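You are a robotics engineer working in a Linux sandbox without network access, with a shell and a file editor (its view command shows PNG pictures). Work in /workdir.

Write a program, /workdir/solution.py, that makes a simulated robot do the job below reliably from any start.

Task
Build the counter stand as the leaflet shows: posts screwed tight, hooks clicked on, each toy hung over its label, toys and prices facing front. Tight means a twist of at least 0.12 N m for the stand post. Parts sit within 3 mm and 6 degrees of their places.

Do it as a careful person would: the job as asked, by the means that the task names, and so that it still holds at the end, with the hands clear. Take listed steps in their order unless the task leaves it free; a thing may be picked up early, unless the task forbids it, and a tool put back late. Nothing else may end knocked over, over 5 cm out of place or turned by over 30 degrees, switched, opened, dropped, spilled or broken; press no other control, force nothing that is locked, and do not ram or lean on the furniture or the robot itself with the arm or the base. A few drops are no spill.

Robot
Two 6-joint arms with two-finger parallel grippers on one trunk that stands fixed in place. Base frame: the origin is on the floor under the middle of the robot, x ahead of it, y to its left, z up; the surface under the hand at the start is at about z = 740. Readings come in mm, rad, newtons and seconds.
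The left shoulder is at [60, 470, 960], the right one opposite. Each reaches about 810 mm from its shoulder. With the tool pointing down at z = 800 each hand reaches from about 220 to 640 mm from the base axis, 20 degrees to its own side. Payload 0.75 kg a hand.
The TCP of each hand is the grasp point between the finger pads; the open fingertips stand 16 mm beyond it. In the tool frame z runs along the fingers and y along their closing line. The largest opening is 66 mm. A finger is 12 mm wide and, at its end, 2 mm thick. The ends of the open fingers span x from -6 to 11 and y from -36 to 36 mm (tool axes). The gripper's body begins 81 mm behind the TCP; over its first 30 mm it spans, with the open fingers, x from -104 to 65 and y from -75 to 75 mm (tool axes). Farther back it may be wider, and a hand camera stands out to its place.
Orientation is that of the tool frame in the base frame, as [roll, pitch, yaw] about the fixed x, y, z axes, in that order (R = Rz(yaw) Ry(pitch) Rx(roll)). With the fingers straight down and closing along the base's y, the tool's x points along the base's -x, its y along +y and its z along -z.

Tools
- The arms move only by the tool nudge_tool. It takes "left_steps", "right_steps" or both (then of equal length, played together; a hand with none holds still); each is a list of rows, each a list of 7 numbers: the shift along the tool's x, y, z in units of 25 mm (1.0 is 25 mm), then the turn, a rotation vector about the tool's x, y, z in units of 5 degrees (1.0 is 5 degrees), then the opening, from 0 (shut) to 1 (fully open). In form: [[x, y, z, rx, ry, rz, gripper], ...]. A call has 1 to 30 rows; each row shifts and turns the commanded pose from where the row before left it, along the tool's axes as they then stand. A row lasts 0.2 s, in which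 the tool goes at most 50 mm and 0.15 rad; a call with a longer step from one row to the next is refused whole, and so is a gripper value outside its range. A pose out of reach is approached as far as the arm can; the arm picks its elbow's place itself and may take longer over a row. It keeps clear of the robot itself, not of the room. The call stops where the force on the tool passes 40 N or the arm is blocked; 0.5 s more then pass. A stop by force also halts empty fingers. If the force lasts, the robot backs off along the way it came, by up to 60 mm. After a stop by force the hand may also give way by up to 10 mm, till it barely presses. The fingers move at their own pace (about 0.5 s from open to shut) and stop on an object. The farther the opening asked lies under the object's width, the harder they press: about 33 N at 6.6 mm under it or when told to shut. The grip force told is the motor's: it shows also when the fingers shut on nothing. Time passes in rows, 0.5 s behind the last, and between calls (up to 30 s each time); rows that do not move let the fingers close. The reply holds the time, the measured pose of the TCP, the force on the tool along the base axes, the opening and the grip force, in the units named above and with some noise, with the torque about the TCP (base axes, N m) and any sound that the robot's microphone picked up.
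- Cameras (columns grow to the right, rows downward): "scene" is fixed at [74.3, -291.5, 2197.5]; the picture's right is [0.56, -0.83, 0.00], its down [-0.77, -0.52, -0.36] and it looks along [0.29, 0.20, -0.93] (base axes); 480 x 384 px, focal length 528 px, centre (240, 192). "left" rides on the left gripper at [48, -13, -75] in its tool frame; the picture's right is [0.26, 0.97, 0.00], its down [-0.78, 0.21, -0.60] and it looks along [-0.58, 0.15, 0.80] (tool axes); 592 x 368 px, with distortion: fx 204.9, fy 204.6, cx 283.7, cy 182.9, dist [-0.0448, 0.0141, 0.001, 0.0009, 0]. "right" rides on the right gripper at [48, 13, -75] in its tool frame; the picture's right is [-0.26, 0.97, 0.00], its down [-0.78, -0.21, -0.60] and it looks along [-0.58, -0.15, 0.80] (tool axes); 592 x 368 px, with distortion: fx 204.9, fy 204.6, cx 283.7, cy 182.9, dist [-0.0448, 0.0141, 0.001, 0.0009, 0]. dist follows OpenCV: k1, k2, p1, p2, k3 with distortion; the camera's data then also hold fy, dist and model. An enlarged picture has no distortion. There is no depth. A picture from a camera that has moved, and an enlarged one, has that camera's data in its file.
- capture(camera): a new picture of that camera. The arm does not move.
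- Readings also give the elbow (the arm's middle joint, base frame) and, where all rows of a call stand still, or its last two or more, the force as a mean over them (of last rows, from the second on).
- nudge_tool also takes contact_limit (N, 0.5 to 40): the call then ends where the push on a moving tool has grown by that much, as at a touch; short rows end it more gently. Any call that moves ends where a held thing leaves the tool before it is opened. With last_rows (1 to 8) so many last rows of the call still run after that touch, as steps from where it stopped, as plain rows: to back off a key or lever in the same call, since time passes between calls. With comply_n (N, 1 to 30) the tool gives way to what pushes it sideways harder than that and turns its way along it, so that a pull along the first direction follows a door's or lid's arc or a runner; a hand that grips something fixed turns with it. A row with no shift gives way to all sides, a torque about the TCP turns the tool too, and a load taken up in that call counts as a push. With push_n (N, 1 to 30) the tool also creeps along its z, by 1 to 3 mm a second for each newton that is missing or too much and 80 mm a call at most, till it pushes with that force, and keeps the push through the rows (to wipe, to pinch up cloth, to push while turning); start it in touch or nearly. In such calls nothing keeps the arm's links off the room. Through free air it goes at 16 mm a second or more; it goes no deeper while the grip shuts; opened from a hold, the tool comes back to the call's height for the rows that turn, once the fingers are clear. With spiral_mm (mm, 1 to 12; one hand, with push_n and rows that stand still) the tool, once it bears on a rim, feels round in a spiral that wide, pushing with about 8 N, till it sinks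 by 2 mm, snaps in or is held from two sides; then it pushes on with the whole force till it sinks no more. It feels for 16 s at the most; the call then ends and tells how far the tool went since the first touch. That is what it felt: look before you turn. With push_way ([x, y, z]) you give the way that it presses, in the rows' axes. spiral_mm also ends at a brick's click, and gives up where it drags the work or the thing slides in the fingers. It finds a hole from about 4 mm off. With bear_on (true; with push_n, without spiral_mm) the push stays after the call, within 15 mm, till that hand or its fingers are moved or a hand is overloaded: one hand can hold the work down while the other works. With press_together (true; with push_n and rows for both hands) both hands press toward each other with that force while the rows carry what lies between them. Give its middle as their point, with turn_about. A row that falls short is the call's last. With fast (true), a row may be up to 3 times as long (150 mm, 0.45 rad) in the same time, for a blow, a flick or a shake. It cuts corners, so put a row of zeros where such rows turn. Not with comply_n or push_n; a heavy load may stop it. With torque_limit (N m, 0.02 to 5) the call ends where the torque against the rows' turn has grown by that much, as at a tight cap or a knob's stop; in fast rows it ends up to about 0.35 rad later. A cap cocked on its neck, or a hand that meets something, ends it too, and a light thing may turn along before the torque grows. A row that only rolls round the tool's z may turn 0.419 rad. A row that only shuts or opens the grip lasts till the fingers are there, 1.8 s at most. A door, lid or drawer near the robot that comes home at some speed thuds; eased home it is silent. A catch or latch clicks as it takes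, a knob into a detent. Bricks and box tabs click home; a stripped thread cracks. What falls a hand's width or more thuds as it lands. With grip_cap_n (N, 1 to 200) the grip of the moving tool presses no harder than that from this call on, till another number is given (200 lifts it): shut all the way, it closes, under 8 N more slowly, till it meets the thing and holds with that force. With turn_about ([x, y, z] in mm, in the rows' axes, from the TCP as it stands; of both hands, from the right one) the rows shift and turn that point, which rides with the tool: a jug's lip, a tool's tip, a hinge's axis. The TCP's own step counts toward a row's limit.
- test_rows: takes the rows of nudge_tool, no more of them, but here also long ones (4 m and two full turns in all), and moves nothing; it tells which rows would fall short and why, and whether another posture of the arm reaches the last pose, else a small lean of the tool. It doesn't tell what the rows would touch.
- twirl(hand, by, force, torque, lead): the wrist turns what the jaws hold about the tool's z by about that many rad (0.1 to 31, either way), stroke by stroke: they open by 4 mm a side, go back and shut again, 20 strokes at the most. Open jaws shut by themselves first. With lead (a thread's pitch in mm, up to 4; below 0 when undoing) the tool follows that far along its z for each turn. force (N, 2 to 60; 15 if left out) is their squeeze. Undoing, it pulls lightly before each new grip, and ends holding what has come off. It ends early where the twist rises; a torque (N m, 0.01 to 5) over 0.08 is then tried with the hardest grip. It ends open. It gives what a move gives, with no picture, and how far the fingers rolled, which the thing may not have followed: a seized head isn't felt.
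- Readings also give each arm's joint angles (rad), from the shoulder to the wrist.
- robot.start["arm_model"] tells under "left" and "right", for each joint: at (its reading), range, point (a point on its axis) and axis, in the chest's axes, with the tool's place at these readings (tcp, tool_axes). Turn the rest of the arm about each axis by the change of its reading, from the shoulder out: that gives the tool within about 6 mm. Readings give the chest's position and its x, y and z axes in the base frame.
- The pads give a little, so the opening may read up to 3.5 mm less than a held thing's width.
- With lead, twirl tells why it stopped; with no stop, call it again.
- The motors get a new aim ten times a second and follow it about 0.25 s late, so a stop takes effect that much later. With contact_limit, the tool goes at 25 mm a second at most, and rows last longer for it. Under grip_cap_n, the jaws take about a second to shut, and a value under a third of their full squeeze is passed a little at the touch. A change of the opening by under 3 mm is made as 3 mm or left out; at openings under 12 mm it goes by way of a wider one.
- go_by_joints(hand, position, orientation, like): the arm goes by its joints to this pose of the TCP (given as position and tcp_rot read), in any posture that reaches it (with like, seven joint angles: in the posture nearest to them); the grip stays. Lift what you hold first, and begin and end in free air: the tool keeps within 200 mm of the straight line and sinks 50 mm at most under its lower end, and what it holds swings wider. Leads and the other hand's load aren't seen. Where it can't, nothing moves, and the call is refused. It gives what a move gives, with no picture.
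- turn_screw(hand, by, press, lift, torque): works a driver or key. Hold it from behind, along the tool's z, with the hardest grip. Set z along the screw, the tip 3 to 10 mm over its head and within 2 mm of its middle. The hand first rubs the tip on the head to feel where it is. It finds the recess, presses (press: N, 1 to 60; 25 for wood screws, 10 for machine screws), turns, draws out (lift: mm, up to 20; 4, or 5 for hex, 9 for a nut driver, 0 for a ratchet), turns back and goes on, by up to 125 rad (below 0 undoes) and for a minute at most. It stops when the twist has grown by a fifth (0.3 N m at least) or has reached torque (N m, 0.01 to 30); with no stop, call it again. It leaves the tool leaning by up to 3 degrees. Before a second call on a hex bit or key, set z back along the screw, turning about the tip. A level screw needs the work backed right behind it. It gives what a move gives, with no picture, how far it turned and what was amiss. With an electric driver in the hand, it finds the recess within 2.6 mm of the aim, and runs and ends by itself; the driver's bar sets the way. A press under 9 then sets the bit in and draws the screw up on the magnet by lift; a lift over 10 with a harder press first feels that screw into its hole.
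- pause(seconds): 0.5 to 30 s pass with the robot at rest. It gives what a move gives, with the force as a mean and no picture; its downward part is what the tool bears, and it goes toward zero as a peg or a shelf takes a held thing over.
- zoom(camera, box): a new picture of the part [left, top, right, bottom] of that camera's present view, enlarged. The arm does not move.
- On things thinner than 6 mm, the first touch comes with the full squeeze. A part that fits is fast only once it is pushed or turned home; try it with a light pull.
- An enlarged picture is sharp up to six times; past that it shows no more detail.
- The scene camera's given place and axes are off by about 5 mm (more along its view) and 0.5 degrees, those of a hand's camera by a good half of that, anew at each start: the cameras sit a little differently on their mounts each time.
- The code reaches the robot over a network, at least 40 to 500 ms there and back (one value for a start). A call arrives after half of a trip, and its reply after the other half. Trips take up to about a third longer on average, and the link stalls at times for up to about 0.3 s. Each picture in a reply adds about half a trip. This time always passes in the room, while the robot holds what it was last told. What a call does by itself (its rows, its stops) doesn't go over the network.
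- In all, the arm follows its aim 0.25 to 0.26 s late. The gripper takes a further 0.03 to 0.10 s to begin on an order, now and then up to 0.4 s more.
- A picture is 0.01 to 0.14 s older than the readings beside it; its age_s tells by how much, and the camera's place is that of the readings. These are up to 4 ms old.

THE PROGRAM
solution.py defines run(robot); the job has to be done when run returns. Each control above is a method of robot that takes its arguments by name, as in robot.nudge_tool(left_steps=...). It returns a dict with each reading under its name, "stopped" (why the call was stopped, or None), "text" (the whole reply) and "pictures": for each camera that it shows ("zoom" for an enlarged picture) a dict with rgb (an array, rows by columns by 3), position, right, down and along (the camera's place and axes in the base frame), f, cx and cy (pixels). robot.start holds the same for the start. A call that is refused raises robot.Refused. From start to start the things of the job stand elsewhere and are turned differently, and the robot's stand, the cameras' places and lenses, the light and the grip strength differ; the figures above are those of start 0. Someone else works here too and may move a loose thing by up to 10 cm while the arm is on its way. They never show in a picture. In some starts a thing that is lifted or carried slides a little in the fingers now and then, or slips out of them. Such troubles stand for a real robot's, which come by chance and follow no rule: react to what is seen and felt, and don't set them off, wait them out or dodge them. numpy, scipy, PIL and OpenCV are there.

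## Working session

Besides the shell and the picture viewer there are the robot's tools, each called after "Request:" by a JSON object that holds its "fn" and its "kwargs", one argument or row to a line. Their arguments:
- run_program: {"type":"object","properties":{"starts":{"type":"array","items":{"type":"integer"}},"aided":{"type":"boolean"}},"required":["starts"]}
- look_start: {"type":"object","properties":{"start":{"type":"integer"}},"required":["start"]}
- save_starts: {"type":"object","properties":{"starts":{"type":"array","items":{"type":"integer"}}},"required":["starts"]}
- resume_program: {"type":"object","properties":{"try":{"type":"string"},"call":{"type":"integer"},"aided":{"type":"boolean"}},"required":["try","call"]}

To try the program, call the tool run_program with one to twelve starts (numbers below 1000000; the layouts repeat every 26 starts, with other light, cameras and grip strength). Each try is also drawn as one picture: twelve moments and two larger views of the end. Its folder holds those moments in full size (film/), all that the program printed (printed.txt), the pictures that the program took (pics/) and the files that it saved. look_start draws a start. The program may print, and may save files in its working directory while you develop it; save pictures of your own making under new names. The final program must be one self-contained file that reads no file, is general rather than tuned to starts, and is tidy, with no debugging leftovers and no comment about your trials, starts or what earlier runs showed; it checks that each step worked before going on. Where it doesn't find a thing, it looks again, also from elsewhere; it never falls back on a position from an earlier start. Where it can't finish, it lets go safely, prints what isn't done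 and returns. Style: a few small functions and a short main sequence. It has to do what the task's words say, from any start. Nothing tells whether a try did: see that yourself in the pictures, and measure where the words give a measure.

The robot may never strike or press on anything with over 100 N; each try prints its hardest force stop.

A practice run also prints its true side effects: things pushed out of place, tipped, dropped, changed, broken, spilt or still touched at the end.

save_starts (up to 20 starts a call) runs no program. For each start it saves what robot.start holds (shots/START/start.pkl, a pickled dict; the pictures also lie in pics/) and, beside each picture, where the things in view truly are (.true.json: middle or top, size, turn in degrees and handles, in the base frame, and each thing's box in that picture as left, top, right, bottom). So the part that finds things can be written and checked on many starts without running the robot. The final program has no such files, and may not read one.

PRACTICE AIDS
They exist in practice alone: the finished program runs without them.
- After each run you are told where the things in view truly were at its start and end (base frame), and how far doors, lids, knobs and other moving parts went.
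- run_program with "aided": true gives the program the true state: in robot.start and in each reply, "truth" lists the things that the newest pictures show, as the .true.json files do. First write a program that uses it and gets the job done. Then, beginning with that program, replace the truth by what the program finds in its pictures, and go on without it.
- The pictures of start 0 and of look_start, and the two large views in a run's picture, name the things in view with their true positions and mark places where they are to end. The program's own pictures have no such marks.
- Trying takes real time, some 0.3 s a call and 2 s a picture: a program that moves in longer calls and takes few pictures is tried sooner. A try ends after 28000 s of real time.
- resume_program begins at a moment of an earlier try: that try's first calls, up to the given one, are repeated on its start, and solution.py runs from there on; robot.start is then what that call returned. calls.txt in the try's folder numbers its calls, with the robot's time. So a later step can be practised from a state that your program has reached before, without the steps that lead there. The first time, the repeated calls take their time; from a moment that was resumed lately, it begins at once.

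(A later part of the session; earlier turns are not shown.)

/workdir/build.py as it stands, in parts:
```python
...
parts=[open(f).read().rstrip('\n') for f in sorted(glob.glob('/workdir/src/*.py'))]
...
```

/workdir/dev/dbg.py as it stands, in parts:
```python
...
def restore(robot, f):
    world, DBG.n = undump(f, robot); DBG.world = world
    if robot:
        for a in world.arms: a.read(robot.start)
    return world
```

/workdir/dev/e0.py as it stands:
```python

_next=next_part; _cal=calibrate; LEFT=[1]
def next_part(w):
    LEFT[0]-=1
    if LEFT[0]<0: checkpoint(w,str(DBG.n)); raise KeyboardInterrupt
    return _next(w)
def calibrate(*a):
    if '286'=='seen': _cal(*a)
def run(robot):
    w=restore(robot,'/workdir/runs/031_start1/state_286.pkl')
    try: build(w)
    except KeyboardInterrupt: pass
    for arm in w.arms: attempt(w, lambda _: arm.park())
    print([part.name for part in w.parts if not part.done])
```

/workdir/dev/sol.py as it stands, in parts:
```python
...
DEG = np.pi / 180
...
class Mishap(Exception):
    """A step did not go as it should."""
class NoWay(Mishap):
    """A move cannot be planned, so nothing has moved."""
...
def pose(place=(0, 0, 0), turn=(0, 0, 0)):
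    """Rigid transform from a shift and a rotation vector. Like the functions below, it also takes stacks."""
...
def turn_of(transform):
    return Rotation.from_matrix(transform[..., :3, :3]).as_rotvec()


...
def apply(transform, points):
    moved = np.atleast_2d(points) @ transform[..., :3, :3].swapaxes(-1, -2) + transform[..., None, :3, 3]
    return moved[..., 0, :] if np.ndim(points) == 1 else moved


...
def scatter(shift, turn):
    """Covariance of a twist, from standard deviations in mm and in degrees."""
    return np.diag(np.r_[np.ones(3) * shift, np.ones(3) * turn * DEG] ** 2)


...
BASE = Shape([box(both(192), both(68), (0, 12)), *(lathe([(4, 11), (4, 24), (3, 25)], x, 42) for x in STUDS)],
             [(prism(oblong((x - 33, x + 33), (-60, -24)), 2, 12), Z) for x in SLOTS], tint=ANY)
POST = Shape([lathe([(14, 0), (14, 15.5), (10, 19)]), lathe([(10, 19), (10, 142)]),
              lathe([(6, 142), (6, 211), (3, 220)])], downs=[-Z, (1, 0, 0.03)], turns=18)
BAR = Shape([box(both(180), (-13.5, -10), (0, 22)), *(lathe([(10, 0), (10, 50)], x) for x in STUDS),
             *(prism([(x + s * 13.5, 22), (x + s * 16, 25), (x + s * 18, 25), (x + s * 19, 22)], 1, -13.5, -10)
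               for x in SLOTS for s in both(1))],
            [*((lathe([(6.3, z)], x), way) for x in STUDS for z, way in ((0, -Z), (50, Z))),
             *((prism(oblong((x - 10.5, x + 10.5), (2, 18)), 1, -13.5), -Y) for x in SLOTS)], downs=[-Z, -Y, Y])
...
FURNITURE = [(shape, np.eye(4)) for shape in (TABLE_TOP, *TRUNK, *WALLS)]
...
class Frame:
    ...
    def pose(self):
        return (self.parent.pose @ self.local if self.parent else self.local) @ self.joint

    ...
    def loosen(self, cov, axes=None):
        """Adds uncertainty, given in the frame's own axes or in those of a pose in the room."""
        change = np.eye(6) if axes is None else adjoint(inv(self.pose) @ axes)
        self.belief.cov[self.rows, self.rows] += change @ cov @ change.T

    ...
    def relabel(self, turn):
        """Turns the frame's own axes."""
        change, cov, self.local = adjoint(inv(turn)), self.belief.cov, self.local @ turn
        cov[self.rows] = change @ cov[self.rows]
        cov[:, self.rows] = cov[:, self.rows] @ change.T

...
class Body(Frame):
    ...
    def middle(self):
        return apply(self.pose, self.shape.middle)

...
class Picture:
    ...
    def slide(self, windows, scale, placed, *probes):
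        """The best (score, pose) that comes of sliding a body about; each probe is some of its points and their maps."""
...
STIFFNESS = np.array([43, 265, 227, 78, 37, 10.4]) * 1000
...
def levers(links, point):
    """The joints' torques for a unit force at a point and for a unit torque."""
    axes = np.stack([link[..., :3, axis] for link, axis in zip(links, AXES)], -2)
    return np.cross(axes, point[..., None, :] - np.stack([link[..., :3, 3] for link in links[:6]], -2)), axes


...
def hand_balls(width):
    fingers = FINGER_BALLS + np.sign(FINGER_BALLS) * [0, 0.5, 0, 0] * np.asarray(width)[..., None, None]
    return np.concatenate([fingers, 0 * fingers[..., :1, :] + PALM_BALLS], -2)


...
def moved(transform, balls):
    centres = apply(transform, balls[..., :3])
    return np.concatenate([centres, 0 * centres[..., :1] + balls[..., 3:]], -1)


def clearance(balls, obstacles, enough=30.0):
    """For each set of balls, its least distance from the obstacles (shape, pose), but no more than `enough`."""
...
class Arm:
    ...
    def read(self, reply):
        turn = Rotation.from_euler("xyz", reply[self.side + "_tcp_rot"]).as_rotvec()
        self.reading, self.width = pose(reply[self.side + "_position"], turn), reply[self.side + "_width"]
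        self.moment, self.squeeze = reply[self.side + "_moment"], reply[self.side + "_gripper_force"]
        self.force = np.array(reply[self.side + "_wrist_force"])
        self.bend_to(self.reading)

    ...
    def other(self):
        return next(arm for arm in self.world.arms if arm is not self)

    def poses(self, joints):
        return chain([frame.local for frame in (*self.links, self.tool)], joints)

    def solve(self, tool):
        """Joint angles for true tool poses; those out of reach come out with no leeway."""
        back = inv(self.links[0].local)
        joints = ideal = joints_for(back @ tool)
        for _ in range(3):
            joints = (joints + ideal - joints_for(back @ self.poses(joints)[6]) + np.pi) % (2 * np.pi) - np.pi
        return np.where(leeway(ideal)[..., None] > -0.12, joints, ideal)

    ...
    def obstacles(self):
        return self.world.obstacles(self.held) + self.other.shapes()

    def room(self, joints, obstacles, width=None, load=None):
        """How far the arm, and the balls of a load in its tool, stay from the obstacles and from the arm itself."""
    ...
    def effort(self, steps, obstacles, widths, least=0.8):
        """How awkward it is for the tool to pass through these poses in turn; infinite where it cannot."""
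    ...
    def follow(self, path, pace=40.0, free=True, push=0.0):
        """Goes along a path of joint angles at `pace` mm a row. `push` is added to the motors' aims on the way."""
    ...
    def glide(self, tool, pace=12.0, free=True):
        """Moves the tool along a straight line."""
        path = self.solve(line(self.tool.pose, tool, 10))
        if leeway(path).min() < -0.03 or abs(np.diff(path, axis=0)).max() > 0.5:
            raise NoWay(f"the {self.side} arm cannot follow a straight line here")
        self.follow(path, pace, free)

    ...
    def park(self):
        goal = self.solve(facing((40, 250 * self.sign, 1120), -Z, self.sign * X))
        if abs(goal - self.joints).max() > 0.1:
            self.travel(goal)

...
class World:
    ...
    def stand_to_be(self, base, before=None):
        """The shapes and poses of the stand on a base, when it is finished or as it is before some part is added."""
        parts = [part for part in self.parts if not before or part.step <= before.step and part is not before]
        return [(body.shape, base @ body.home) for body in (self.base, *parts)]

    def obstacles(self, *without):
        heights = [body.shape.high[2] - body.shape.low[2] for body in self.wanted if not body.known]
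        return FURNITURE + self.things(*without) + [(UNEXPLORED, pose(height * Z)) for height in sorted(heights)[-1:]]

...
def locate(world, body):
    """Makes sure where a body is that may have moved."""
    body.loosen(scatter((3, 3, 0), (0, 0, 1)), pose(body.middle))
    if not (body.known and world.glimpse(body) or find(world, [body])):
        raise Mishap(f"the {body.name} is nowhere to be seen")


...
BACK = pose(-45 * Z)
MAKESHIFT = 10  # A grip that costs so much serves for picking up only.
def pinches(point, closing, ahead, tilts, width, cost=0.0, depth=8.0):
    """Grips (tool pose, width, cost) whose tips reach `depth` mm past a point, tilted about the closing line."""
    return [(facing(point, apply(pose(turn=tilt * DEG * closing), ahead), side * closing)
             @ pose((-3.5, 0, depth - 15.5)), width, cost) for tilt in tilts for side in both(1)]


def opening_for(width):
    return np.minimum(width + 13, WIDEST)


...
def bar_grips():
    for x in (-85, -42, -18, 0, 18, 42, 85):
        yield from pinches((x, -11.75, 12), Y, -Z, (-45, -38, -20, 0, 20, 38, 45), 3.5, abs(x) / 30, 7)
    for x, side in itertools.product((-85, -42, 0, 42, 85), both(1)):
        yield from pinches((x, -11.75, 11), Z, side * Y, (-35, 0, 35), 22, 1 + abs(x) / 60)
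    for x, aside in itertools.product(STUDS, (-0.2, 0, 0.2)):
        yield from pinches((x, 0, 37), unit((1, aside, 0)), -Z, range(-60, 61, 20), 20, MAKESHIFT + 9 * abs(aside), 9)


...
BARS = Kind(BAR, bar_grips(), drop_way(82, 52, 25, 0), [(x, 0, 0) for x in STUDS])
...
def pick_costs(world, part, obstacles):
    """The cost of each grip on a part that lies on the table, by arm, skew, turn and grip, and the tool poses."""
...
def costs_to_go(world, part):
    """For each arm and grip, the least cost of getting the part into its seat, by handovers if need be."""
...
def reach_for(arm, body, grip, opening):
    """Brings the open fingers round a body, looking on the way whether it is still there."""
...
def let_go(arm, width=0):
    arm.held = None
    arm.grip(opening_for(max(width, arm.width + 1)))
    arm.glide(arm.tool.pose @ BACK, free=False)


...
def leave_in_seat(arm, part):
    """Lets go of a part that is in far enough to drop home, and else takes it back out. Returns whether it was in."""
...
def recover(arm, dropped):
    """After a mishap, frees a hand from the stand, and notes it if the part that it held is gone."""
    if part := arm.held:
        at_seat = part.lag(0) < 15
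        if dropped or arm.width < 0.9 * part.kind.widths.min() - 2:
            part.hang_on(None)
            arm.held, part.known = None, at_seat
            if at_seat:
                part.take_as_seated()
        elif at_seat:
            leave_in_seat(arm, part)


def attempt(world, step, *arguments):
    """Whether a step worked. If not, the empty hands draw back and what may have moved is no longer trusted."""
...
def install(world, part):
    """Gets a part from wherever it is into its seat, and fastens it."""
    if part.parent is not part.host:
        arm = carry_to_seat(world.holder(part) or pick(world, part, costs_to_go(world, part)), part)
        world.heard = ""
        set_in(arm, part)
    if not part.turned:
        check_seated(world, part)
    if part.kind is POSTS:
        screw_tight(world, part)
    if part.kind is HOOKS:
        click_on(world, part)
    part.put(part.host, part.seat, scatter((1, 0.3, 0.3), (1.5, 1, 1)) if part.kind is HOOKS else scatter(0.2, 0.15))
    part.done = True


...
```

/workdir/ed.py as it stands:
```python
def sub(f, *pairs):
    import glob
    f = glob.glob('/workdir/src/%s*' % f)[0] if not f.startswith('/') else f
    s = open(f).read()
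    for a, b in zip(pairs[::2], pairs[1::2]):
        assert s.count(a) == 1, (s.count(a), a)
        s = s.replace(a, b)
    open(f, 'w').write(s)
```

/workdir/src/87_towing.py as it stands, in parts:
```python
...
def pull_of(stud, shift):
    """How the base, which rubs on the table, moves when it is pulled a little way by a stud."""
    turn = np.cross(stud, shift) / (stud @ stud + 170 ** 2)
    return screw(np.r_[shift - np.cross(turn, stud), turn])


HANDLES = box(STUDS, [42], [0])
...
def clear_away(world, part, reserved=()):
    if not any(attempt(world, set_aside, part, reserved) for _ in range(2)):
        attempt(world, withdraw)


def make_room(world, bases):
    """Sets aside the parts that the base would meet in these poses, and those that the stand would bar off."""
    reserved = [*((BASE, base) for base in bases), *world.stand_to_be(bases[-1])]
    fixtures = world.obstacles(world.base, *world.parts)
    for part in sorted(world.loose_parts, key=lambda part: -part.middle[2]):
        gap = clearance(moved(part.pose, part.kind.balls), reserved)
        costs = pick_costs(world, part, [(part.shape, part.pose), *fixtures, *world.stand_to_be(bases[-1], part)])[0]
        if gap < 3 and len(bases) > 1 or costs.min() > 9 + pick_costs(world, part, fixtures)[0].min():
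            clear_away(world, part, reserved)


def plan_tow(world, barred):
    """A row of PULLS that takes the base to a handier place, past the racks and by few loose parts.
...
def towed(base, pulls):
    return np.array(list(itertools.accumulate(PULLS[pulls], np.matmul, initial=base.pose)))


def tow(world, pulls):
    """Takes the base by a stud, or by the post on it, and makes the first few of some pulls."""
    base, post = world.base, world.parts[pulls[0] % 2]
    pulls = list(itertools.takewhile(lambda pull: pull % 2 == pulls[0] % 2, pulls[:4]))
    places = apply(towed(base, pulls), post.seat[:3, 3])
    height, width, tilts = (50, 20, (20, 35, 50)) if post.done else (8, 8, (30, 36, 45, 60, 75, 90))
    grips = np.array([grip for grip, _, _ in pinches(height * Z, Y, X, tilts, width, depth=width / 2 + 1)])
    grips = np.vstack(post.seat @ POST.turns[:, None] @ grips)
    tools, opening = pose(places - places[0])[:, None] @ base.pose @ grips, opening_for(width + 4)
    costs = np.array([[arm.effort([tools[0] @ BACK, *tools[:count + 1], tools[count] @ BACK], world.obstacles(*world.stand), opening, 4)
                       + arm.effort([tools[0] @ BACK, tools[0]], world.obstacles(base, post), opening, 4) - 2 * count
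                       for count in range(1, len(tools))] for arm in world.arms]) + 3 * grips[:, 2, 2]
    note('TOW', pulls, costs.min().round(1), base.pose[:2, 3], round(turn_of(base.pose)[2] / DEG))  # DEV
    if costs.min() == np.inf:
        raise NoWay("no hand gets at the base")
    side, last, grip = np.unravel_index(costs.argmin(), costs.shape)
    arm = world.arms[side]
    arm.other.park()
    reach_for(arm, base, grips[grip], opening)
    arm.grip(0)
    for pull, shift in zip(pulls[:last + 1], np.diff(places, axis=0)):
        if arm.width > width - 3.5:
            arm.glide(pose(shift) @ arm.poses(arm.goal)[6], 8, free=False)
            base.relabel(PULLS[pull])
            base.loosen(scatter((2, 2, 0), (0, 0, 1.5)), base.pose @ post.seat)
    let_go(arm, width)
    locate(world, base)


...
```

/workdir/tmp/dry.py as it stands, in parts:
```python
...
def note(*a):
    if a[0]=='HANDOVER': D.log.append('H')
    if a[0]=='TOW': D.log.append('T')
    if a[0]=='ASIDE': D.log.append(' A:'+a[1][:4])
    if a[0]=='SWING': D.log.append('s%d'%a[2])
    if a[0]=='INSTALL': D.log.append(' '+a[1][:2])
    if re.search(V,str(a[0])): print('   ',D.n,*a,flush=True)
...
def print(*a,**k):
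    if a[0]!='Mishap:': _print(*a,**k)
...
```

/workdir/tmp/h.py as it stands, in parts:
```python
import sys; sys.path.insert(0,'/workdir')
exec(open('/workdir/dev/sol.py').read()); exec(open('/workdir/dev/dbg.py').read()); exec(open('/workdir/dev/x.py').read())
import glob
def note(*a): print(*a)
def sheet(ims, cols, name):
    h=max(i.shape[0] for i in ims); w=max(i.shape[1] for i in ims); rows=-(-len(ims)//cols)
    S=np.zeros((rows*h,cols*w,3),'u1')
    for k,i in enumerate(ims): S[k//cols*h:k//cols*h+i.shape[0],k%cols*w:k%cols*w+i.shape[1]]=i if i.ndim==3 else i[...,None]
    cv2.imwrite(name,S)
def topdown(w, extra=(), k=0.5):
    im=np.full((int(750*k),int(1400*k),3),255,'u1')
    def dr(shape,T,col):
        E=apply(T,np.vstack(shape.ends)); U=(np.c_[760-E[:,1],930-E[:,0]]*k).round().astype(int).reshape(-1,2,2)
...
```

View /workdir/runs/040_start81/film.png

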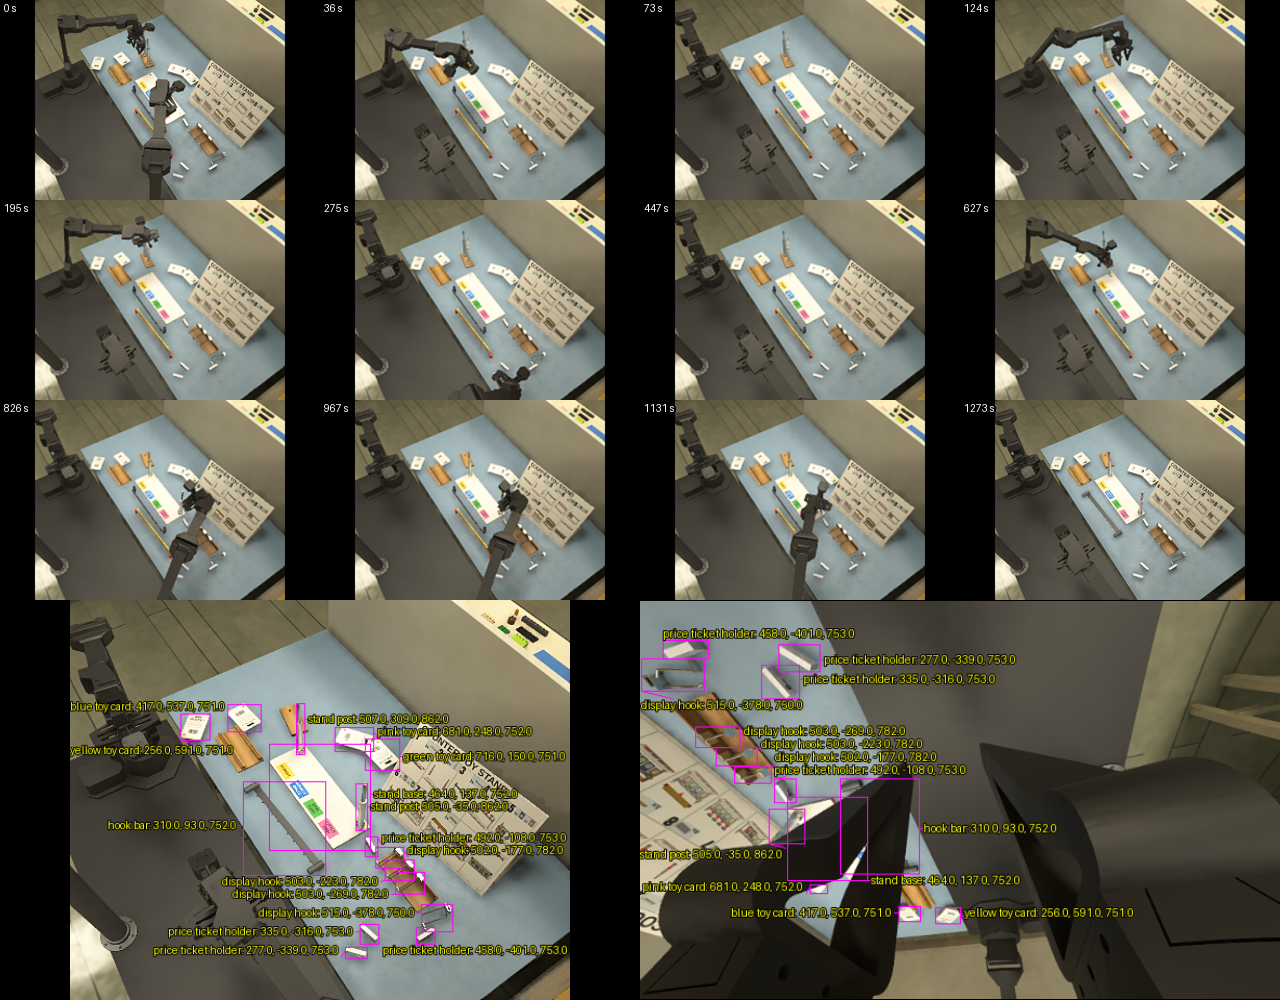

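```bash
cd /workdir && cat > tmp/t15.py <<'E'
exec(open('/workdir/tmp/h.py').read())
w=restore(None,'/workdir/runs/040_start81/state_553.pkl')
bar=w.parts[2]; print(bar.pose.round(2), w.wanted)
c,t=pick_costs(w,bar,w.obstacles()); print(np.isfinite(c).sum())
k=BARS
for g in range(len(k.widths)):
    tool=bar.pose@k.grips[0,g]
    if tool[2,2]<-0.5: print(g,k.grips[0,g,:3,3].round(),tool[:3,2].round(2),k.widths[g],k.costs[g],clearance(moved(tool,hand_balls(opening_for(k.widths[g]))),FURNITURE[:1]).round(1),c[:,0,0,g])
print(costs_to_go(w,bar)[:,k.costs>=10])
print(BAR.rests.round(2))
E
python tmp/t15.py; grep -n "^BAR\|^HEADER" -A4 src/20*; ./lg 040_start39 'INSTALL|MISHAP|SWING|ASIDE|BADBODY|STEP|SITS|TEXT|SEAT|HANDOVER|PICK' 170
```

```text
[[  0.06  -0.01  -1.   342.38]
 [ -1.     0.    -0.06  93.13]
 [  0.01   1.    -0.01 755.98]
 [  0.     0.     0.     1.  ]] set()
0
54 [-78.  -8.  11.] [-0.02  0.57 -0.82] 22.0 2.416666666666667 -5.4 [inf inf]
55 [-84.  -4.  11.] [-0.02  0.57 -0.82] 22.0 2.416666666666667 -5.6 [inf inf]
56 [-82.  -4.  11.] [ 0.01 -0.   -1.  ] 22.0 2.416666666666667 -4.3 [inf inf]
57 [-88.  -4.  11.] [ 0.01 -0.   -1.  ] 22.0 2.416666666666667 -4.3 [inf inf]
58 [-86.  -4.  11.] [ 0.04 -0.58 -0.82] 22.0 2.416666666666667 -5.6 [inf inf]
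59 [-92.  -8.  11.] [ 0.04 -0.58 -0.82] 22.0 2.416666666666667 -5.4 [inf inf]
66 [-35.  -8.  11.] [-0.02  0.57 -0.82] 22.0 1.7 -5.2 [inf inf]
67 [-41.  -4.  11.] [-0.02  0.57 -0.82] 22.0 1.7 -5.4 [inf inf]
68 [-39.  -4.  11.] [ 0.01 -0.   -1.  ] 22.0 1.7 -4.1 [inf inf]
69 [-45.  -4.  11.] [ 0.01 -0.   -1.  ] 22.0 1.7 -4.1 [inf inf]
70 [-43.  -4.  11.] [ 0.04 -0.58 -0.82] 22.0 1.7 -5.4 [inf inf]
77 [ 7. -8. 11.] [-0.02  0.57 -0.82] 22.0 1.0 -5.0 [inf inf]
78 [ 1. -4. 11.] [-0.02  0.57 -0.82] 22.0 1.0 -5.2 [inf inf]
79 [ 3. -4. 11.] [ 0.01 -0.   -1.  ] 22.0 1.0 -3.8 [inf inf]
80 [-3. -4. 11.] [ 0.01 -0.   -1.  ] 22.0 1.0 -3.8 [inf inf]
81 [-1. -4. 11.] [ 0.04 -0.58 -0.82] 22.0 1.0 -5.2 [inf inf]
82 [-7. -8. 11.] [ 0.04 -0.58 -0.82] 22.0 1.0 -5.0 [inf inf]
89 [43. -4. 11.] [-0.02  0.57 -0.82] 22.0 1.7 -4.9 [inf inf]
90 [45. -4. 11.] [ 0.01 -0.   -1.  ] 22.0 1.7 -3.6 [inf inf]
91 [39. -4. 11.] [ 0.01 -0.   -1.  ] 22.0 1.7 -3.6 [inf inf]
92 [41. -4. 11.] [ 0.04 -0.58 -0.82] 22.0 1.7 -4.9 [inf inf]
93 [35. -8. 11.] [ 0.04 -0.58 -0.82] 22.0 1.7 -4.7 [inf inf]
100 [92. -8. 11.] [-0.02  0.57 -0.82] 22.0 2.416666666666667 -4.5 [inf inf]
101 [86. -4. 11.] [-0.02  0.57 -0.82] 22.0 2.416666666666667 -4.7 [inf inf]
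102 [88. -4. 11.] [ 0.01 -0.   -1.  ] 22.0 2.416666666666667 -3.3 [inf inf]
103 [82. -4. 11.] [ 0.01 -0.   -1.  ] 22.0 2.416666666666667 -3.3 [inf inf]
104 [84. -4. 11.] [ 0.04 -0.58 -0.82] 22.0 2.416666666666667 -4.7 [inf inf]
105 [78. -8. 11.] [ 0.04 -0.58 -0.82] 22.0 2.416666666666667 -4.5 [inf inf]
112 [-171.    7.   37.] [ 0.5   0.19 -0.84] 20.0 11.8 1.5 [inf inf]
113 [-171.    4.   43.] [ 0.5   0.19 -0.84] 20.0 11.8 1.7 [inf inf]
114 [-171.    7.   40.] [ 0.77  0.17 -0.62] 20.0 11.8 2.1 [inf inf]
115 [-172.    1.   44.] [ 0.77  0.17 -0.62] 20.0 11.8 -9.4 [inf inf]
126 [-172.    7.   37.] [ 0.51  0.02 -0.86] 20.0 10.0 4.6 [inf inf]
127 [-172.    4.   43.] [ 0.51  0.02 -0.86] 20.0 10.0 4.7 [inf inf]
128 [-172.    7.   40.] [ 0.77  0.04 -0.63] 20.0 10.0 5.1 [inf inf]
129 [-172.    1.   44.] [ 0.77  0.04 -0.63] 20.0 10.0 -7.0 [inf inf]
140 [-173.    7.   37.] [ 0.52 -0.15 -0.84] 20.0 11.8 1.4 [inf inf]
141 [-173.    4.   43.] [ 0.52 -0.15 -0.84] 20.0 11.8 1.6 [inf inf]
142 [-173.    7.   40.] [ 0.78 -0.09 -0.62] 20.0 11.8 1.9 [inf inf]
143 [-172.    1.   44.] [ 0.78 -0.09 -0.62] 20.0 11.8 -9.6 [inf inf]
154 [173.   7.  37.] [ 0.5   0.19 -0.84] 20.0 11.8 3.5 [inf inf]
155 [173.   4.  43.] [ 0.5   0.19 -0.84] 20.0 11.8 3.7 [inf inf]
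156 [173.   7.  40.] [ 0.77  0.17 -0.62] 20.0 11.8 4.0 [inf inf]
157 [172.   1.  44.] [ 0.77  0.17 -0.62] 20.0 11.8 -7.5 [inf inf]
168 [172.   7.  37.] [ 0.51  0.02 -0.86] 20.0 10.0 6.5 [inf inf]
169 [172.   4.  43.] [ 0.51  0.02 -0.86] 20.0 10.0 6.7 [inf inf]
170 [172.   7.  40.] [ 0.77  0.04 -0.63] 20.0 10.0 7.0 [inf inf]
171 [172.   1.  44.] [ 0.77  0.04 -0.63] 20.0 10.0 -5.1 [inf inf]
182 [171.   7.  37.] [ 0.52 -0.15 -0.84] 20.0 11.8 3.3 [inf inf]
183 [171.   4.  43.] [ 0.52 -0.15 -0.84] 20.0 11.8 3.5 [inf inf]
184 [171.   7.  40.] [ 0.78 -0.09 -0.62] 20.0 11.8 3.8 [inf inf]
185 [172.   1.  44.] [ 0.78 -0.09 -0.62] 20.0 11.8 -7.6 [inf inf]
[[7.94 7.94 7.94 7.94 7.94 7.94 7.94 7.94 7.94 7.94 7.94 7.94 7.94 7.94 7.94 7.94 7.94 7.94 7.94 7.94 7.94 7.94 7.94 7.94 7.94 7.94 7.94 7.94 7.94 7.94 7.94 7.94 7.94 7.94 7.94 7.94 7.94 7.94 7.94 7.94 7.94 7.94 7.94
  7.94 7.94 7.94 7.94 7.94 7.94 7.94 8.05 7.94 9.05 9.91 9.91 9.91 7.94 7.94 8.05 7.94 7.94 7.94 7.94 7.94 7.94 8.05 8.55 9.3  9.91 9.91 7.94 7.94 8.05 8.05 8.05 7.94 7.94 7.94 7.94 8.05 8.05 8.05 8.43 9.91]
 [5.02 5.02 6.33 6.33 6.33 6.33 6.33 6.33 6.33 6.33 6.33 5.9  4.65 4.65 4.65 4.65 5.52 6.33 6.33 6.33 6.33 6.33 6.33 6.33 6.33 6.33 5.65 5.52 4.65 4.65 4.65 4.9  6.33 6.33 6.33 6.33 6.33 6.33 6.33 6.34 6.34 6.34 4.21
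  4.21 4.21 4.21 4.21 4.21 4.21 4.21 4.21 4.21 4.21 4.21 4.21 4.21 4.21 4.21 4.21 4.21 4.21 4.21 4.21 4.21 4.21 4.21 4.21 4.21 4.21 4.21 4.21 4.21 4.21 4.21 4.21 4.21 4.21 4.21 4.21 4.21 4.21 4.21 4.21 4.21]]
[[[  1.    -0.     0.    -0.  ]
  [  0.     1.     0.     1.75]
  [  0.     0.     1.     0.  ]
  [  0.     0.     0.     1.  ]]

 [[ -0.71  -0.     0.71 -17.68]
  [  0.71   0.     0.71 -17.68]
  [  0.     1.     0.    13.5 ]
  [  0.     0.     0.     1.  ]]

 [[  0.71   0.    -0.71  17.68]
  [  0.71   0.     0.71 -17.68]
  [ -0.    -1.    -0.    10.  ]
  [  0.     0.     0.     1.  ]]]
105:BAR = Shape([box(both(180), (-13.5, -10), (0, 22)), *(lathe([(10, 0), (10, 50)], x) for x in STUDS),
106-             *(prism([(x + s * 13.5, 22), (x + s * 16, 25), (x + s * 18, 25), (x + s * 19, 22)], 1, -13.5, -10)
107-               for x in SLOTS for s in both(1))],
108-            [*((lathe([(6.3, z)], x), way) for x in STUDS for z, way in ((0, -Z), (50, Z))),
109-             *((prism(oblong((x - 10.5, x + 10.5), (2, 18)), 1, -13.5), -Y) for x in SLOTS)], downs=[-Z, -Y, Y])
110:HEADER = Shape([box(both(162), both(2), (0, 60)), *(lathe([(10, 0), (10, 29), (7, 32)], x) for x in STUDS)],
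111-               downs=[-Z, (0, 1, 0.1)], tint=WARM, turns=2)
112-HOOK = Shape([prism([(-5.3, 3), (-2.3, 3), (-2.3, -17), (-4.7, -20), (-5.3, -20)], 0, -12, 12),
113-              prism([(5.3, 3), (2.3, 3), (2.3, -12), (4.7, -15), (5.3, -15)], 0, -12, 12),
114-              box(both(12), both(5.3), (0, 3)),
241 INSTALL post 0 0
241 PICK post 0 0 13 7 2.3 68 [-2.22 0 55.83] [0.82 0 -0.57]
249 SEAT 0.8
272 STEP 1 ([[4.3, 3.5, 21.1]], [-0.0, 5.7, -2.0]) [-3 -1.5 11.9]
275 STEP 1 ([[5.4, 2.7, 20.3]], [0.4, 9.6, -3.7]) [-0.5 -2.7 10.6]
278 STEP 1 ([[5.7, 3.0, 20.5]], [0.9, 9.6, -4.1]) [0.9 -2.7 8.4]
298 STEP 1 ([[2.4, 1.5, 22.9]], [-5.9, 9.3, -0.4]) [-0.9 -2.4 15.7]
301 STEP 1 ([[4.0, -3.1, 21.9]], [-7.0, 13.2, 0.3]) [1.1 -3.8 11.7]
304 STEP 1 ([[4.0, -3.9, 21.6]], [-7.3, 14.8, 0.9]) [3.4 -5.1 7.1]
324 STEP 1 ([[1.5, 0.2, 22.5]], [-3.8, 13.2, -0.6]) [-0.7 -4.1 14.2]
327 STEP 1 ([[0.3, 0.9, 21.7]], [-3.8, 13.4, -0.1]) [-2.4 -0.8 16.3]
330 STEP 1 ([[-1.8, -0.7, 20.6]], [-3.0, 6.5, 0.6]) [1.5 -3.3 11.5]
331 MISHAP the post jams [17.0, 66.0]
336 INSTALL post 0 1
336 SEAT inf
336 HANDOVER post 10.6 [21 21 21 22 21 21 21 21 22 21 21 21.] [1.2 -0.44 124.78] [0.47 -0.17 -0.87]
349 SEAT inf
349 HANDOVER post 5.1 [16 16 16 16 16 16 17 17 17 17 17 17.] [4.32 -1.57 55.4] [-0.88 0.32 -0.34]
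366 SEAT 1.0
374 SEAT 2.9
399 STEP 1 ([[10.1, -1.3, 19.0]], [-2.6, -1.1, -0.8]) [-3.2 -1.2 10.9]
402 STEP 1 ([[16.4, -6.4, 15.0]], [-3.6, -2.2, -2.9]) [3.1 -5.7 6.8]
405 STEP 1 ([[14.7, -6.4, 14.3]], [-2.6, -2.2, -4.3]) [1.6 -5 4.6]
425 STEP 1 ([[-0.2, 1.2, 6.9]], [-0.3, 0.4, -0.5]) [-1.7 0 3.2]
428 STEP 1 ([[-0.0, 0.6, 7.1]], [-2.6, -0.3, -0.8]) [-1.9 2.4 3.6]
431 STEP 1 ([[0.2, 0.1, 7.3]], [-4.2, -0.7, -1.3]) [1.6 -1.9 0.2]
443 MISHAP the post does not sit in its seat [66.0, 66.0]
445 INSTALL post 1 0
445 PICK post 0 0 8 15 7.3 185 [-2.22 0 125.83] [0.82 0 -0.57]
456 SEAT inf
456 HANDOVER post 4.9 [16 16 15 16 15 16 16 16 16 16 15 16.] [-3.52 2.96 55.4] [0.72 -0.6 -0.34]
469 SEAT 0.9
491 STEP 1 ([[0.7, 1.7, 3.8]], [0.7, -0.4, -0.6]) [-2.6 -1 0.1]
495 SITS post ([[0.5, 1.0, 3.8]], [0.9, -0.3, -0.0])
495 SWING 20 25 right [137.] -89
595 SITS post ([[0.5, 1.1, -0.6]], [0.4, 0.2, -0.1])
595 INSTALL post 0 2
615 PICK post 0 0 0 12 4.9 35 [-6.99 0 118.82] [0.94 0 -0.34]
625 SEAT 0.5
645 STEP 1 ([[-1.0, 0.8, 6.3]], [-0.4, 0.8, 0.3]) [-1.2 0.8 -0.9]
648 STEP 1 ([[-1.3, 0.1, 6.0]], [-0.7, 1.5, -0.0]) [1.7 -1.3 -1.4]
651 STEP 1 ([[-1.2, 0.3, 6.4]], [-0.8, 1.8, -0.5]) [0 -1 -1.4]
655 SITS post ([[-1.6, 0.2, 5.2]], [-0.7, 5.8, -0.2])
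655 SWING 20 23 left [137.] -88
857 MISHAP the fingers lose the post [32.9, 66.0]
859 INSTALL post 0 3
866 MISHAP the post does not sit in its seat [66.0, 66.0]
868 INSTALL post 0 4
888 PICK post 0 0 0 0 inf 0 [-3.01 0 44.22] [0.87 0 0.5]
888 MISHAP no hand gets at the post [66.0, 66.0]
890 INSTALL post 0 5
890 PICK post 0 0 0 0 inf 0 [-3.01 0 44.22] [0.87 0 0.5]
890 MISHAP no hand gets at the post [66.0, 66.0]
891 INSTALL post 0 6
891 PICK post 0 0 0 0 inf 0 [-3.01 0 44.22] [0.87 0 0.5]
891 MISHAP no hand gets at the post [66.0, 66.0]
```

View /workdir/runs/040_start39/film.png

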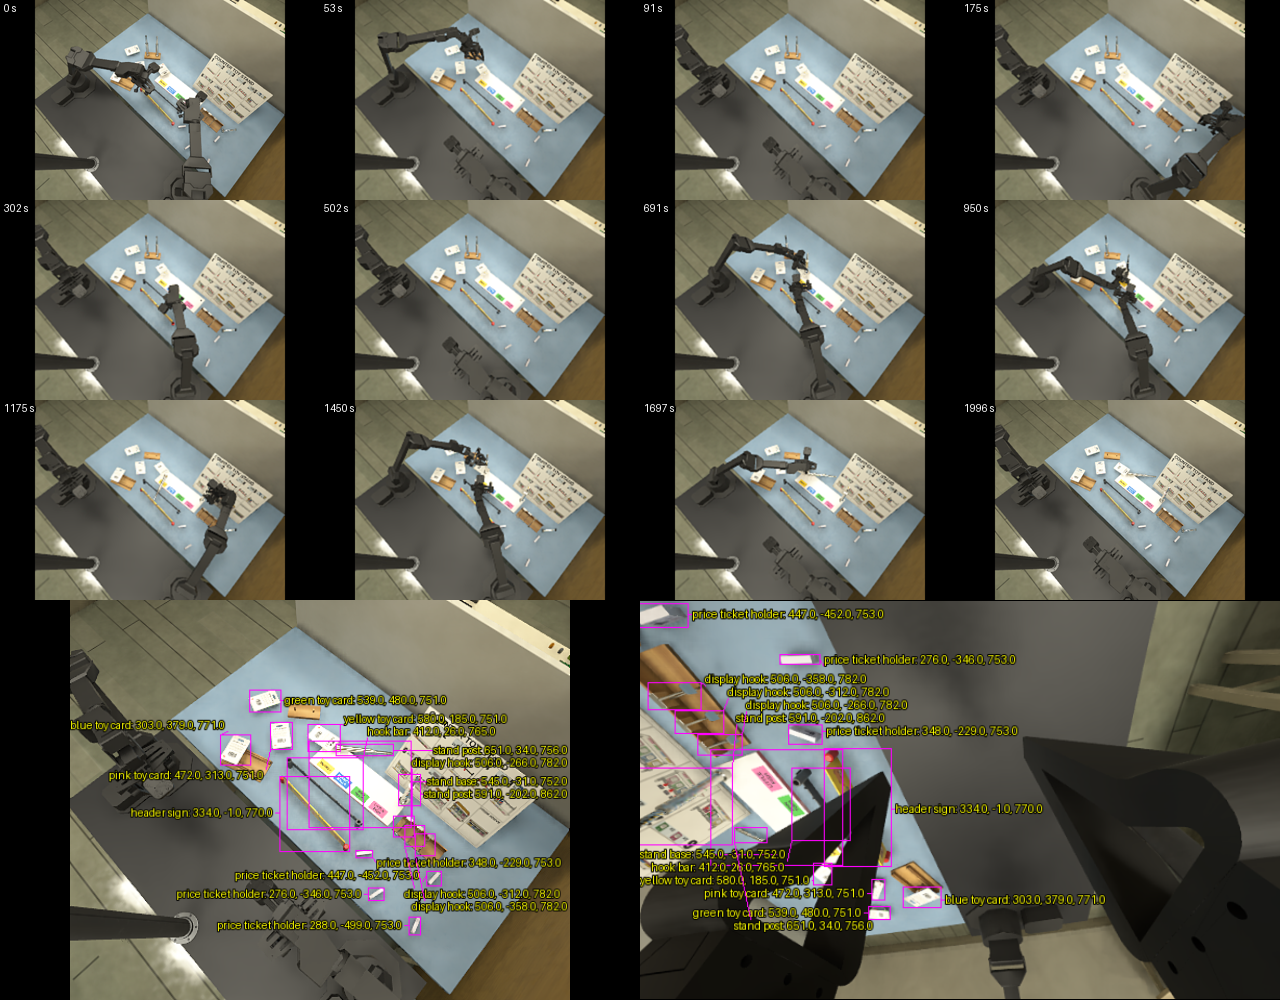

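```bash
cd /workdir && python - <<'E'
from ed import sub
s=open('src/87_towing.py').read()
a=s.index('def tow(world')
new='''def drag(arm, tools, ways):
    """Lifts the held end of the base a little and takes it along, pulling harder where the other end has to slide."""
    joints = arm.solve(pose(5 * Z) @ tools)
    torques = levers(arm.poses(joints), tools[:, :3, 3])[0] @ (4 * Z + 3 * ways)[..., None]
    arm.follow(np.vstack([arm.goal, joints + torques[..., 0] / STIFFNESS]), 10, free=False)
    arm.glide(pose((tools[0, 2, 3] - arm.tool.pose[2, 3]) * Z) @ arm.tool.pose, 5, free=False)


def tow(world, pulls):
    """Takes the base by a stud, or by the post on it, and makes the first few of some pulls."""
    base, post = world.base, world.parts[pulls[0] % 2]
    bases = towed(base, list(itertools.takewhile(lambda pull: pull % 2 == pulls[0] % 2, pulls[:7])))
    height, width, tilts = (50, 20, (20, 35, 50)) if post.done else (8, 8, (30, 36, 45, 60, 75, 90))
    grips = np.array([grip for grip, _, _ in pinches(height * Z, Y, X, tilts, width, depth=width / 2 + 1)])
    # The hand turns a little more clockwise than the base, so that it cannot undo a post.
    handles = bases @ post.seat @ pose(turn=-2 * DEG * np.arange(len(bases))[:, None] * Z)
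    tools, opening = handles[:, None] @ np.vstack(POST.turns[:, None] @ grips), opening_for(width + 4)
    costs = np.array([[arm.effort([tools[0] @ BACK, tools[0]], world.obstacles(base, post), opening, 4),
                       *(arm.effort([a, b, b @ BACK], world.obstacles(*world.stand), opening, 4)
                         for a, b in itertools.pairwise(tools))] for arm in world.arms])
    costs = np.maximum.accumulate(costs, 1)[:, 1:] - np.arange(len(bases) - 1)[:, None] + 2 * tools[0, :, 2, 2]
    note('TOW', pulls[:7], len(pulls), costs.min().round(1), base.pose[:2, 3], round(turn_of(base.pose)[2] / DEG))  # DEV
    if costs.min() == np.inf:
        raise NoWay("no hand gets at the base")
    side, last, grip = np.unravel_index(costs.argmin(), costs.shape)
    arm, tools = world.arms[side], inv(base.pose) @ tools[:last + 2, grip]
    slides = np.diff(bases[:last + 2, :3, 3], axis=0, prepend=bases[:1, :3, 3]) @ bases[last // 2, :3, 0]
    arm.other.park()
    reach_for(arm, base, tools[0], opening)
    arm.grip(0)
    start = arm.tool.pose[:3, 3]
    if arm.width > width - 3.5:
        drag(arm, base.pose @ tools, np.outer(np.tanh(slides / 8), bases[last // 2, :3, 0]))
        base.relabel(inv(bases[0]) @ bases[last + 1])
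        base.relabel(pull_of(HANDLES[pulls[0] % 2], (inv(base.pose) @ arm.tool.pose - tools[-1])[:3, 3] * [1, 1, 0]))
        base.loosen(scatter((2, 2, 0), (0, 0, 3)), base.pose @ post.seat)
    shift = norm(arm.tool.pose[:3, 3] - start)
    let_go(arm, width)
    note('TOWED', last + 1, round(shift), bases[last + 1, :2, 3], round(turn_of(bases[last + 1])[2] / DEG), base.pose[:2, 3], round(turn_of(base.pose)[2] / DEG))  # DEV
    locate(world, base)
    if shift < 8:
        raise Mishap("the base does not come along")


def place_base(world):
    """Tows the base to a handier place, as far as there is room."""
    barred = []
    for _ in range(20):
        if not world.base.known or not (pulls := plan_tow(world, barred)):
            return
        make_room(world, towed(world.base, pulls))
        if not any(attempt(world, tow, pulls) for _ in range(2) if world.base.known):
            barred.append(apply(world.base.pose, HANDLES[pulls[0] % 2]))
'''
open('src/87_towing.py','w').write(s[:a]+new)
sub('87','''    reserved = [*((BASE, base) for base in bases), *world.stand_to_be(bases[-1])]
    fixtures = world.obstacles(world.base, *world.parts)
    for part in sorted(world.loose_parts, key=lambda part: -part.middle[2]):
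        gap = clearance(moved(part.pose, part.kind.balls), reserved)
        costs = pick_costs(world, part, [(part.shape, part.pose), *fixtures, *world.stand_to_be(bases[-1], part)])[0]
        if gap < 3 and len(bases) > 1 or costs.min() > 9 + pick_costs(world, part, fixtures)[0].min():
            clear_away(world, part, reserved)
''','''    swept, stand = [(BASE, base) for base in bases[1:]], world.stand_to_be(bases[-1])[1:]
    fixtures = world.obstacles(world.base, *world.parts)
    for part in sorted(world.loose_parts, key=lambda part: -part.middle[2]):
        balls = moved(part.pose, part.kind.balls)
        costs = pick_costs(world, part, [(part.shape, part.pose), *fixtures, *world.stand_to_be(bases[-1], part)])[0]
        barred_off = costs.min() > 9 + pick_costs(world, part, fixtures)[0].min()
        if barred_off or clearance(balls, swept) < 3 or clearance(balls, stand) < 15:
            clear_away(world, part, swept + stand)
''')
sub('80','''        elif at_seat:
            leave_in_seat(arm, part)
''','''        elif at_seat:
            leave_in_seat(arm, part)
    if not arm.held and arm.opening == 0:
        arm.grip(opening_for(arm.width))
''','''"""After a mishap, frees a hand from the stand, and notes it if the part that it held is gone."""''','''"""After a mishap, frees a hand from the stand, and notes it if the part that it held is gone."""''')
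sub('70','range(-60, 61, 20), 20, MAKESHIFT','range(-140, 141, 20), 20, MAKESHIFT')
sub('90','''    if part.parent is not part.host:
''','''    if not world.base.known:
        locate(world, world.base)
    if part.parent is not part.host:
''')
E
cat rs.py; cat dev/e1.py; ls runs/040_start38/state_*; ./lg 040_start38 CHECKPOINT | head -2
```

```text
# usage: rs.py RUN_startS TAG [stop_after_n_installs] -> builds a solution.py that resumes from that checkpoint
import sys,os,glob
d=glob.glob('/workdir/runs/'+sys.argv[1])[0]; tag=sys.argv[2]; n=int(sys.argv[3]) if len(sys.argv)>3 else 999
open('/workdir/dev/e0.py','w').write(f'''
_next=next_part; _cal=calibrate; LEFT=[{n}]
def next_part(w):
    LEFT[0]-=1
    if LEFT[0]<0: checkpoint(w,str(DBG.n)); raise KeyboardInterrupt
    return _next(w)
def calibrate(*a):
    if {tag!r}=='seen': _cal(*a)
def run(robot):
    w=restore(robot,'{d}/state_{tag}.pkl')
    try: build(w)
    except KeyboardInterrupt: pass
    for arm in w.arms: attempt(w, lambda _: arm.park())
    print([part.name for part in w.parts if not part.done])
''')
os.system('python /workdir/build.py dbg x e0')
_run=run
def run(robot):
    DBG.limit=1900
    try: _run(robot)
    except Enough: print('ENOUGH',[p.name for p in DBG.world.parts if not p.done])
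runs/040_start38/state_1057.pkl
runs/040_start38/state_1122.pkl
runs/040_start38/state_1186.pkl
runs/040_start38/state_1260.pkl
runs/040_start38/state_1332.pkl
runs/040_start38/state_1399.pkl
runs/040_start38/state_708.pkl
runs/040_start38/state_783.pkl
runs/040_start38/state_848.pkl
runs/040_start38/state_914.pkl
runs/040_start38/state_989.pkl
runs/040_start38/state_seen.pkl
150 CHECKPOINT seen
708 CHECKPOINT 708
```

```bash
cd /workdir && ./lg 040_start48 'TOW|ASIDE|MISHAP|TEXT|DOWN|INSTALL|PICK|CONFIRM' 170 910 1900 | head -50; ./lg 040_start48 . 170 360 372
```

```text
914 CONFIRM base True [404.08 -8.09 752.5]
914 TOW [16] -3.5 [404.08 -8.09] -113
929 TOW [14, 16] -5.5 [406.61 -2.95] -113
963 CONFIRM base True [405.05 -7.28 752.5]
963 TOW [12] -3.4 [405.05 -7.28] -113
978 TOW [14] -3.4 [408.61 -9.96] -115
992 TOW [16] -3.4 [412.53 -4.02] -115
1005 TOW [13, 9, 9, 11] -10.0 [412.41 -4.39] -115
1051 INSTALL post 0 0
1051 PICK post 0 0 14 7 1.6 121 [-2.22 0 55.83] [0.82 0 -0.57]
1058 MISHAP the post is not where it was [33.0, 65.7]
1061 INSTALL post 0 1
1081 CONFIRM post True [379.97 194.73 750.78]
1081 PICK post 0 0 0 34 10.8 16 [-9.59 0 16.26] [0.78 0 -0.63]
1119 TEXT ['stopped in row 12 (left hand): the force on the tool passed its limit at 44 N (the readings are from after the stop); the commanded pose is now the measured o
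1119 MISHAP stopped in row 12 (left hand): the force on the tool passed its limit at 44 N (the readings are from after the stop); the commanded pose is now the measured o
1124 INSTALL post 0 2
1129 MISHAP no clear way for the right arm [23.9, 32.6]
1132 INSTALL post 0 3
1344 INSTALL post 1 0
1344 PICK post 0 0 11 12 6.1 164 [-6.99 0 118.82] [0.94 0 -0.34]
1351 MISHAP the post is not where it was [32.8, 65.9]
1354 INSTALL post 1 1
1373 CONFIRM post True [424.62 -89.74 758.98]
1373 PICK post 1 0 1 33 10.4 14 [-5.63 0 21.42] [0.81 0 -0.59]
1426 TEXT ['stopped in row 6 (right hand): the force on the tool passed its limit at 46 N (the readings are from after the stop); the commanded pose is now the measured o
1426 MISHAP stopped in row 6 (right hand): the force on the tool passed its limit at 46 N (the readings are from after the stop); the commanded pose is now the measured o
1432 INSTALL post 1 2
1588 INSTALL bar 2 0
1588 PICK bar 0 0 0 0 8.8 38 [-91.2 -11.75 18.79] [0.34 0 -0.94]
1596 MISHAP the bar is not where it was [16.9, 32.8]
1599 INSTALL bar 2 1
1622 CONFIRM bar False [641.84 578.06 762.75]
1626 CONFIRM bar True [649.39 593.53 766.62]
1626 PICK bar 0 0 0 0 8.5 46 [-91.2 -11.75 18.79] [0.34 0 -0.94]
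1698 INSTALL hook 3 0
1698 PICK hook 1 0 0 98 10.2 61 [3.64 -26.5 20.58] [-0.38 0 -0.92]
1772 MISHAP the hook does not click on [0.0, 65.9]
1775 INSTALL hook 3 1
1789 TEXT ['heard: snap']
1790 INSTALL hook 4 0
1790 PICK hook 1 0 0 115 4.6 104 [6.72 -33.5 18.52] [-0.71 0 -0.71]
1851 TEXT ['heard: snap']
1852 INSTALL hook 5 0
1852 PICK hook 1 0 0 98 2.8 136 [3.64 -26.5 20.58] [-0.38 0 -0.92]
1896 TEXT ['heard: snap']
1897 INSTALL hook 6 0
1897 PICK hook 1 0 0 81 2.3 282 [0 -29.96 21.92] [0 0.34 -0.94]
360 fit l_base ok 0.88 sur 0.7 inno [0.2 -0.9 0 0 0 -0.1] at [640.5 164.4 752.5]
360 CONFIRM base True [640.52 164.39 752.5]
360 TOW [3, 5, 1, 5] -9.8 [640.52 164.38] 177
362 move l 2 3.0s tcp [446.8 132.6 811.5] miss [-2.2 1.1 -1.2] dq [-2.5 -0.7 5.1 3 3.9 -4.6] F [1.2 -1.5 -0.7] w 25.2
363 fit l_base ok 0.76 sur 1.1 inno [1.4 -0.3 0.4 0.2 0.1 0] at [639.3 164.6 752.5]
364 move l 4 2.6s tcp [454.3 132.9 785.6] miss [-0.5 1.6 -1] dq [2.1 2 -1.2 -4.1 7.4 2.8] F [-1.1 0.1 -0.9] w 25.2
365 move l 2 1.8s tcp [454.8 131.1 785.4] miss [0 -0.2 -1.2] dq [0.1 2.2 0.9 0.1 -4.2 -2.4] F [2.6 -1.8 -0.4] w 25.2
366 fit l_base ok 0.72 sur 1.1 inno [0.3 -0.4 0.5 0.2 0 0.1] at [639.3 164.7 752.5]
367 move l 3 2.4s tcp [463.6 126.6 779.4] miss [4.2 -4.5 10.2] dq [-1.6 -14.3 -8.8 3.9 -0.1 1.3] F [-0.2 0.7 6.5] w 25.3
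368 move l 3 2.0s tcp [462.5 126.9 779.1] miss [3.1 -4.1 9.9] dq [-1.4 -15.7 -5.6 -0.7 0 -0.4] F [0.2 0 7.8] w 25.1
369 move l 3 1.8s tcp [462.4 127 779] miss [3 -4 9.8] dq [-3.5 -17 -1.4 9.3 -4.5 -3.2] F [-0.5 1 11.5] w 25.1
370 move l 3 1.8s tcp [462.1 127.3 779] miss [2.7 -3.7 9.8] dq [-2.3 -17.3 -1.8 3.5 -2.4 -1.7] F [-1.1 0.9 10.6] w 25.2
371 move l 3 1.9s tcp [461.8 127.3 779.1] miss [2.4 -3.7 9.9] dq [-1.5 -19.1 1.7 0.4 -6.8 -0.8] F [-2.9 1.8 8.4] w 25.2
371 MISHAP the left hand is held up [25.2, 24.1]
372 move l 2 5.4s tcp [40.4 249.3 1114.5] miss [0.5 -0.5 -5.7] dq [2.6 0.7 18.6 0 -15.2 5.8] F [-0.7 1.9 -1.2] w 25.2
```

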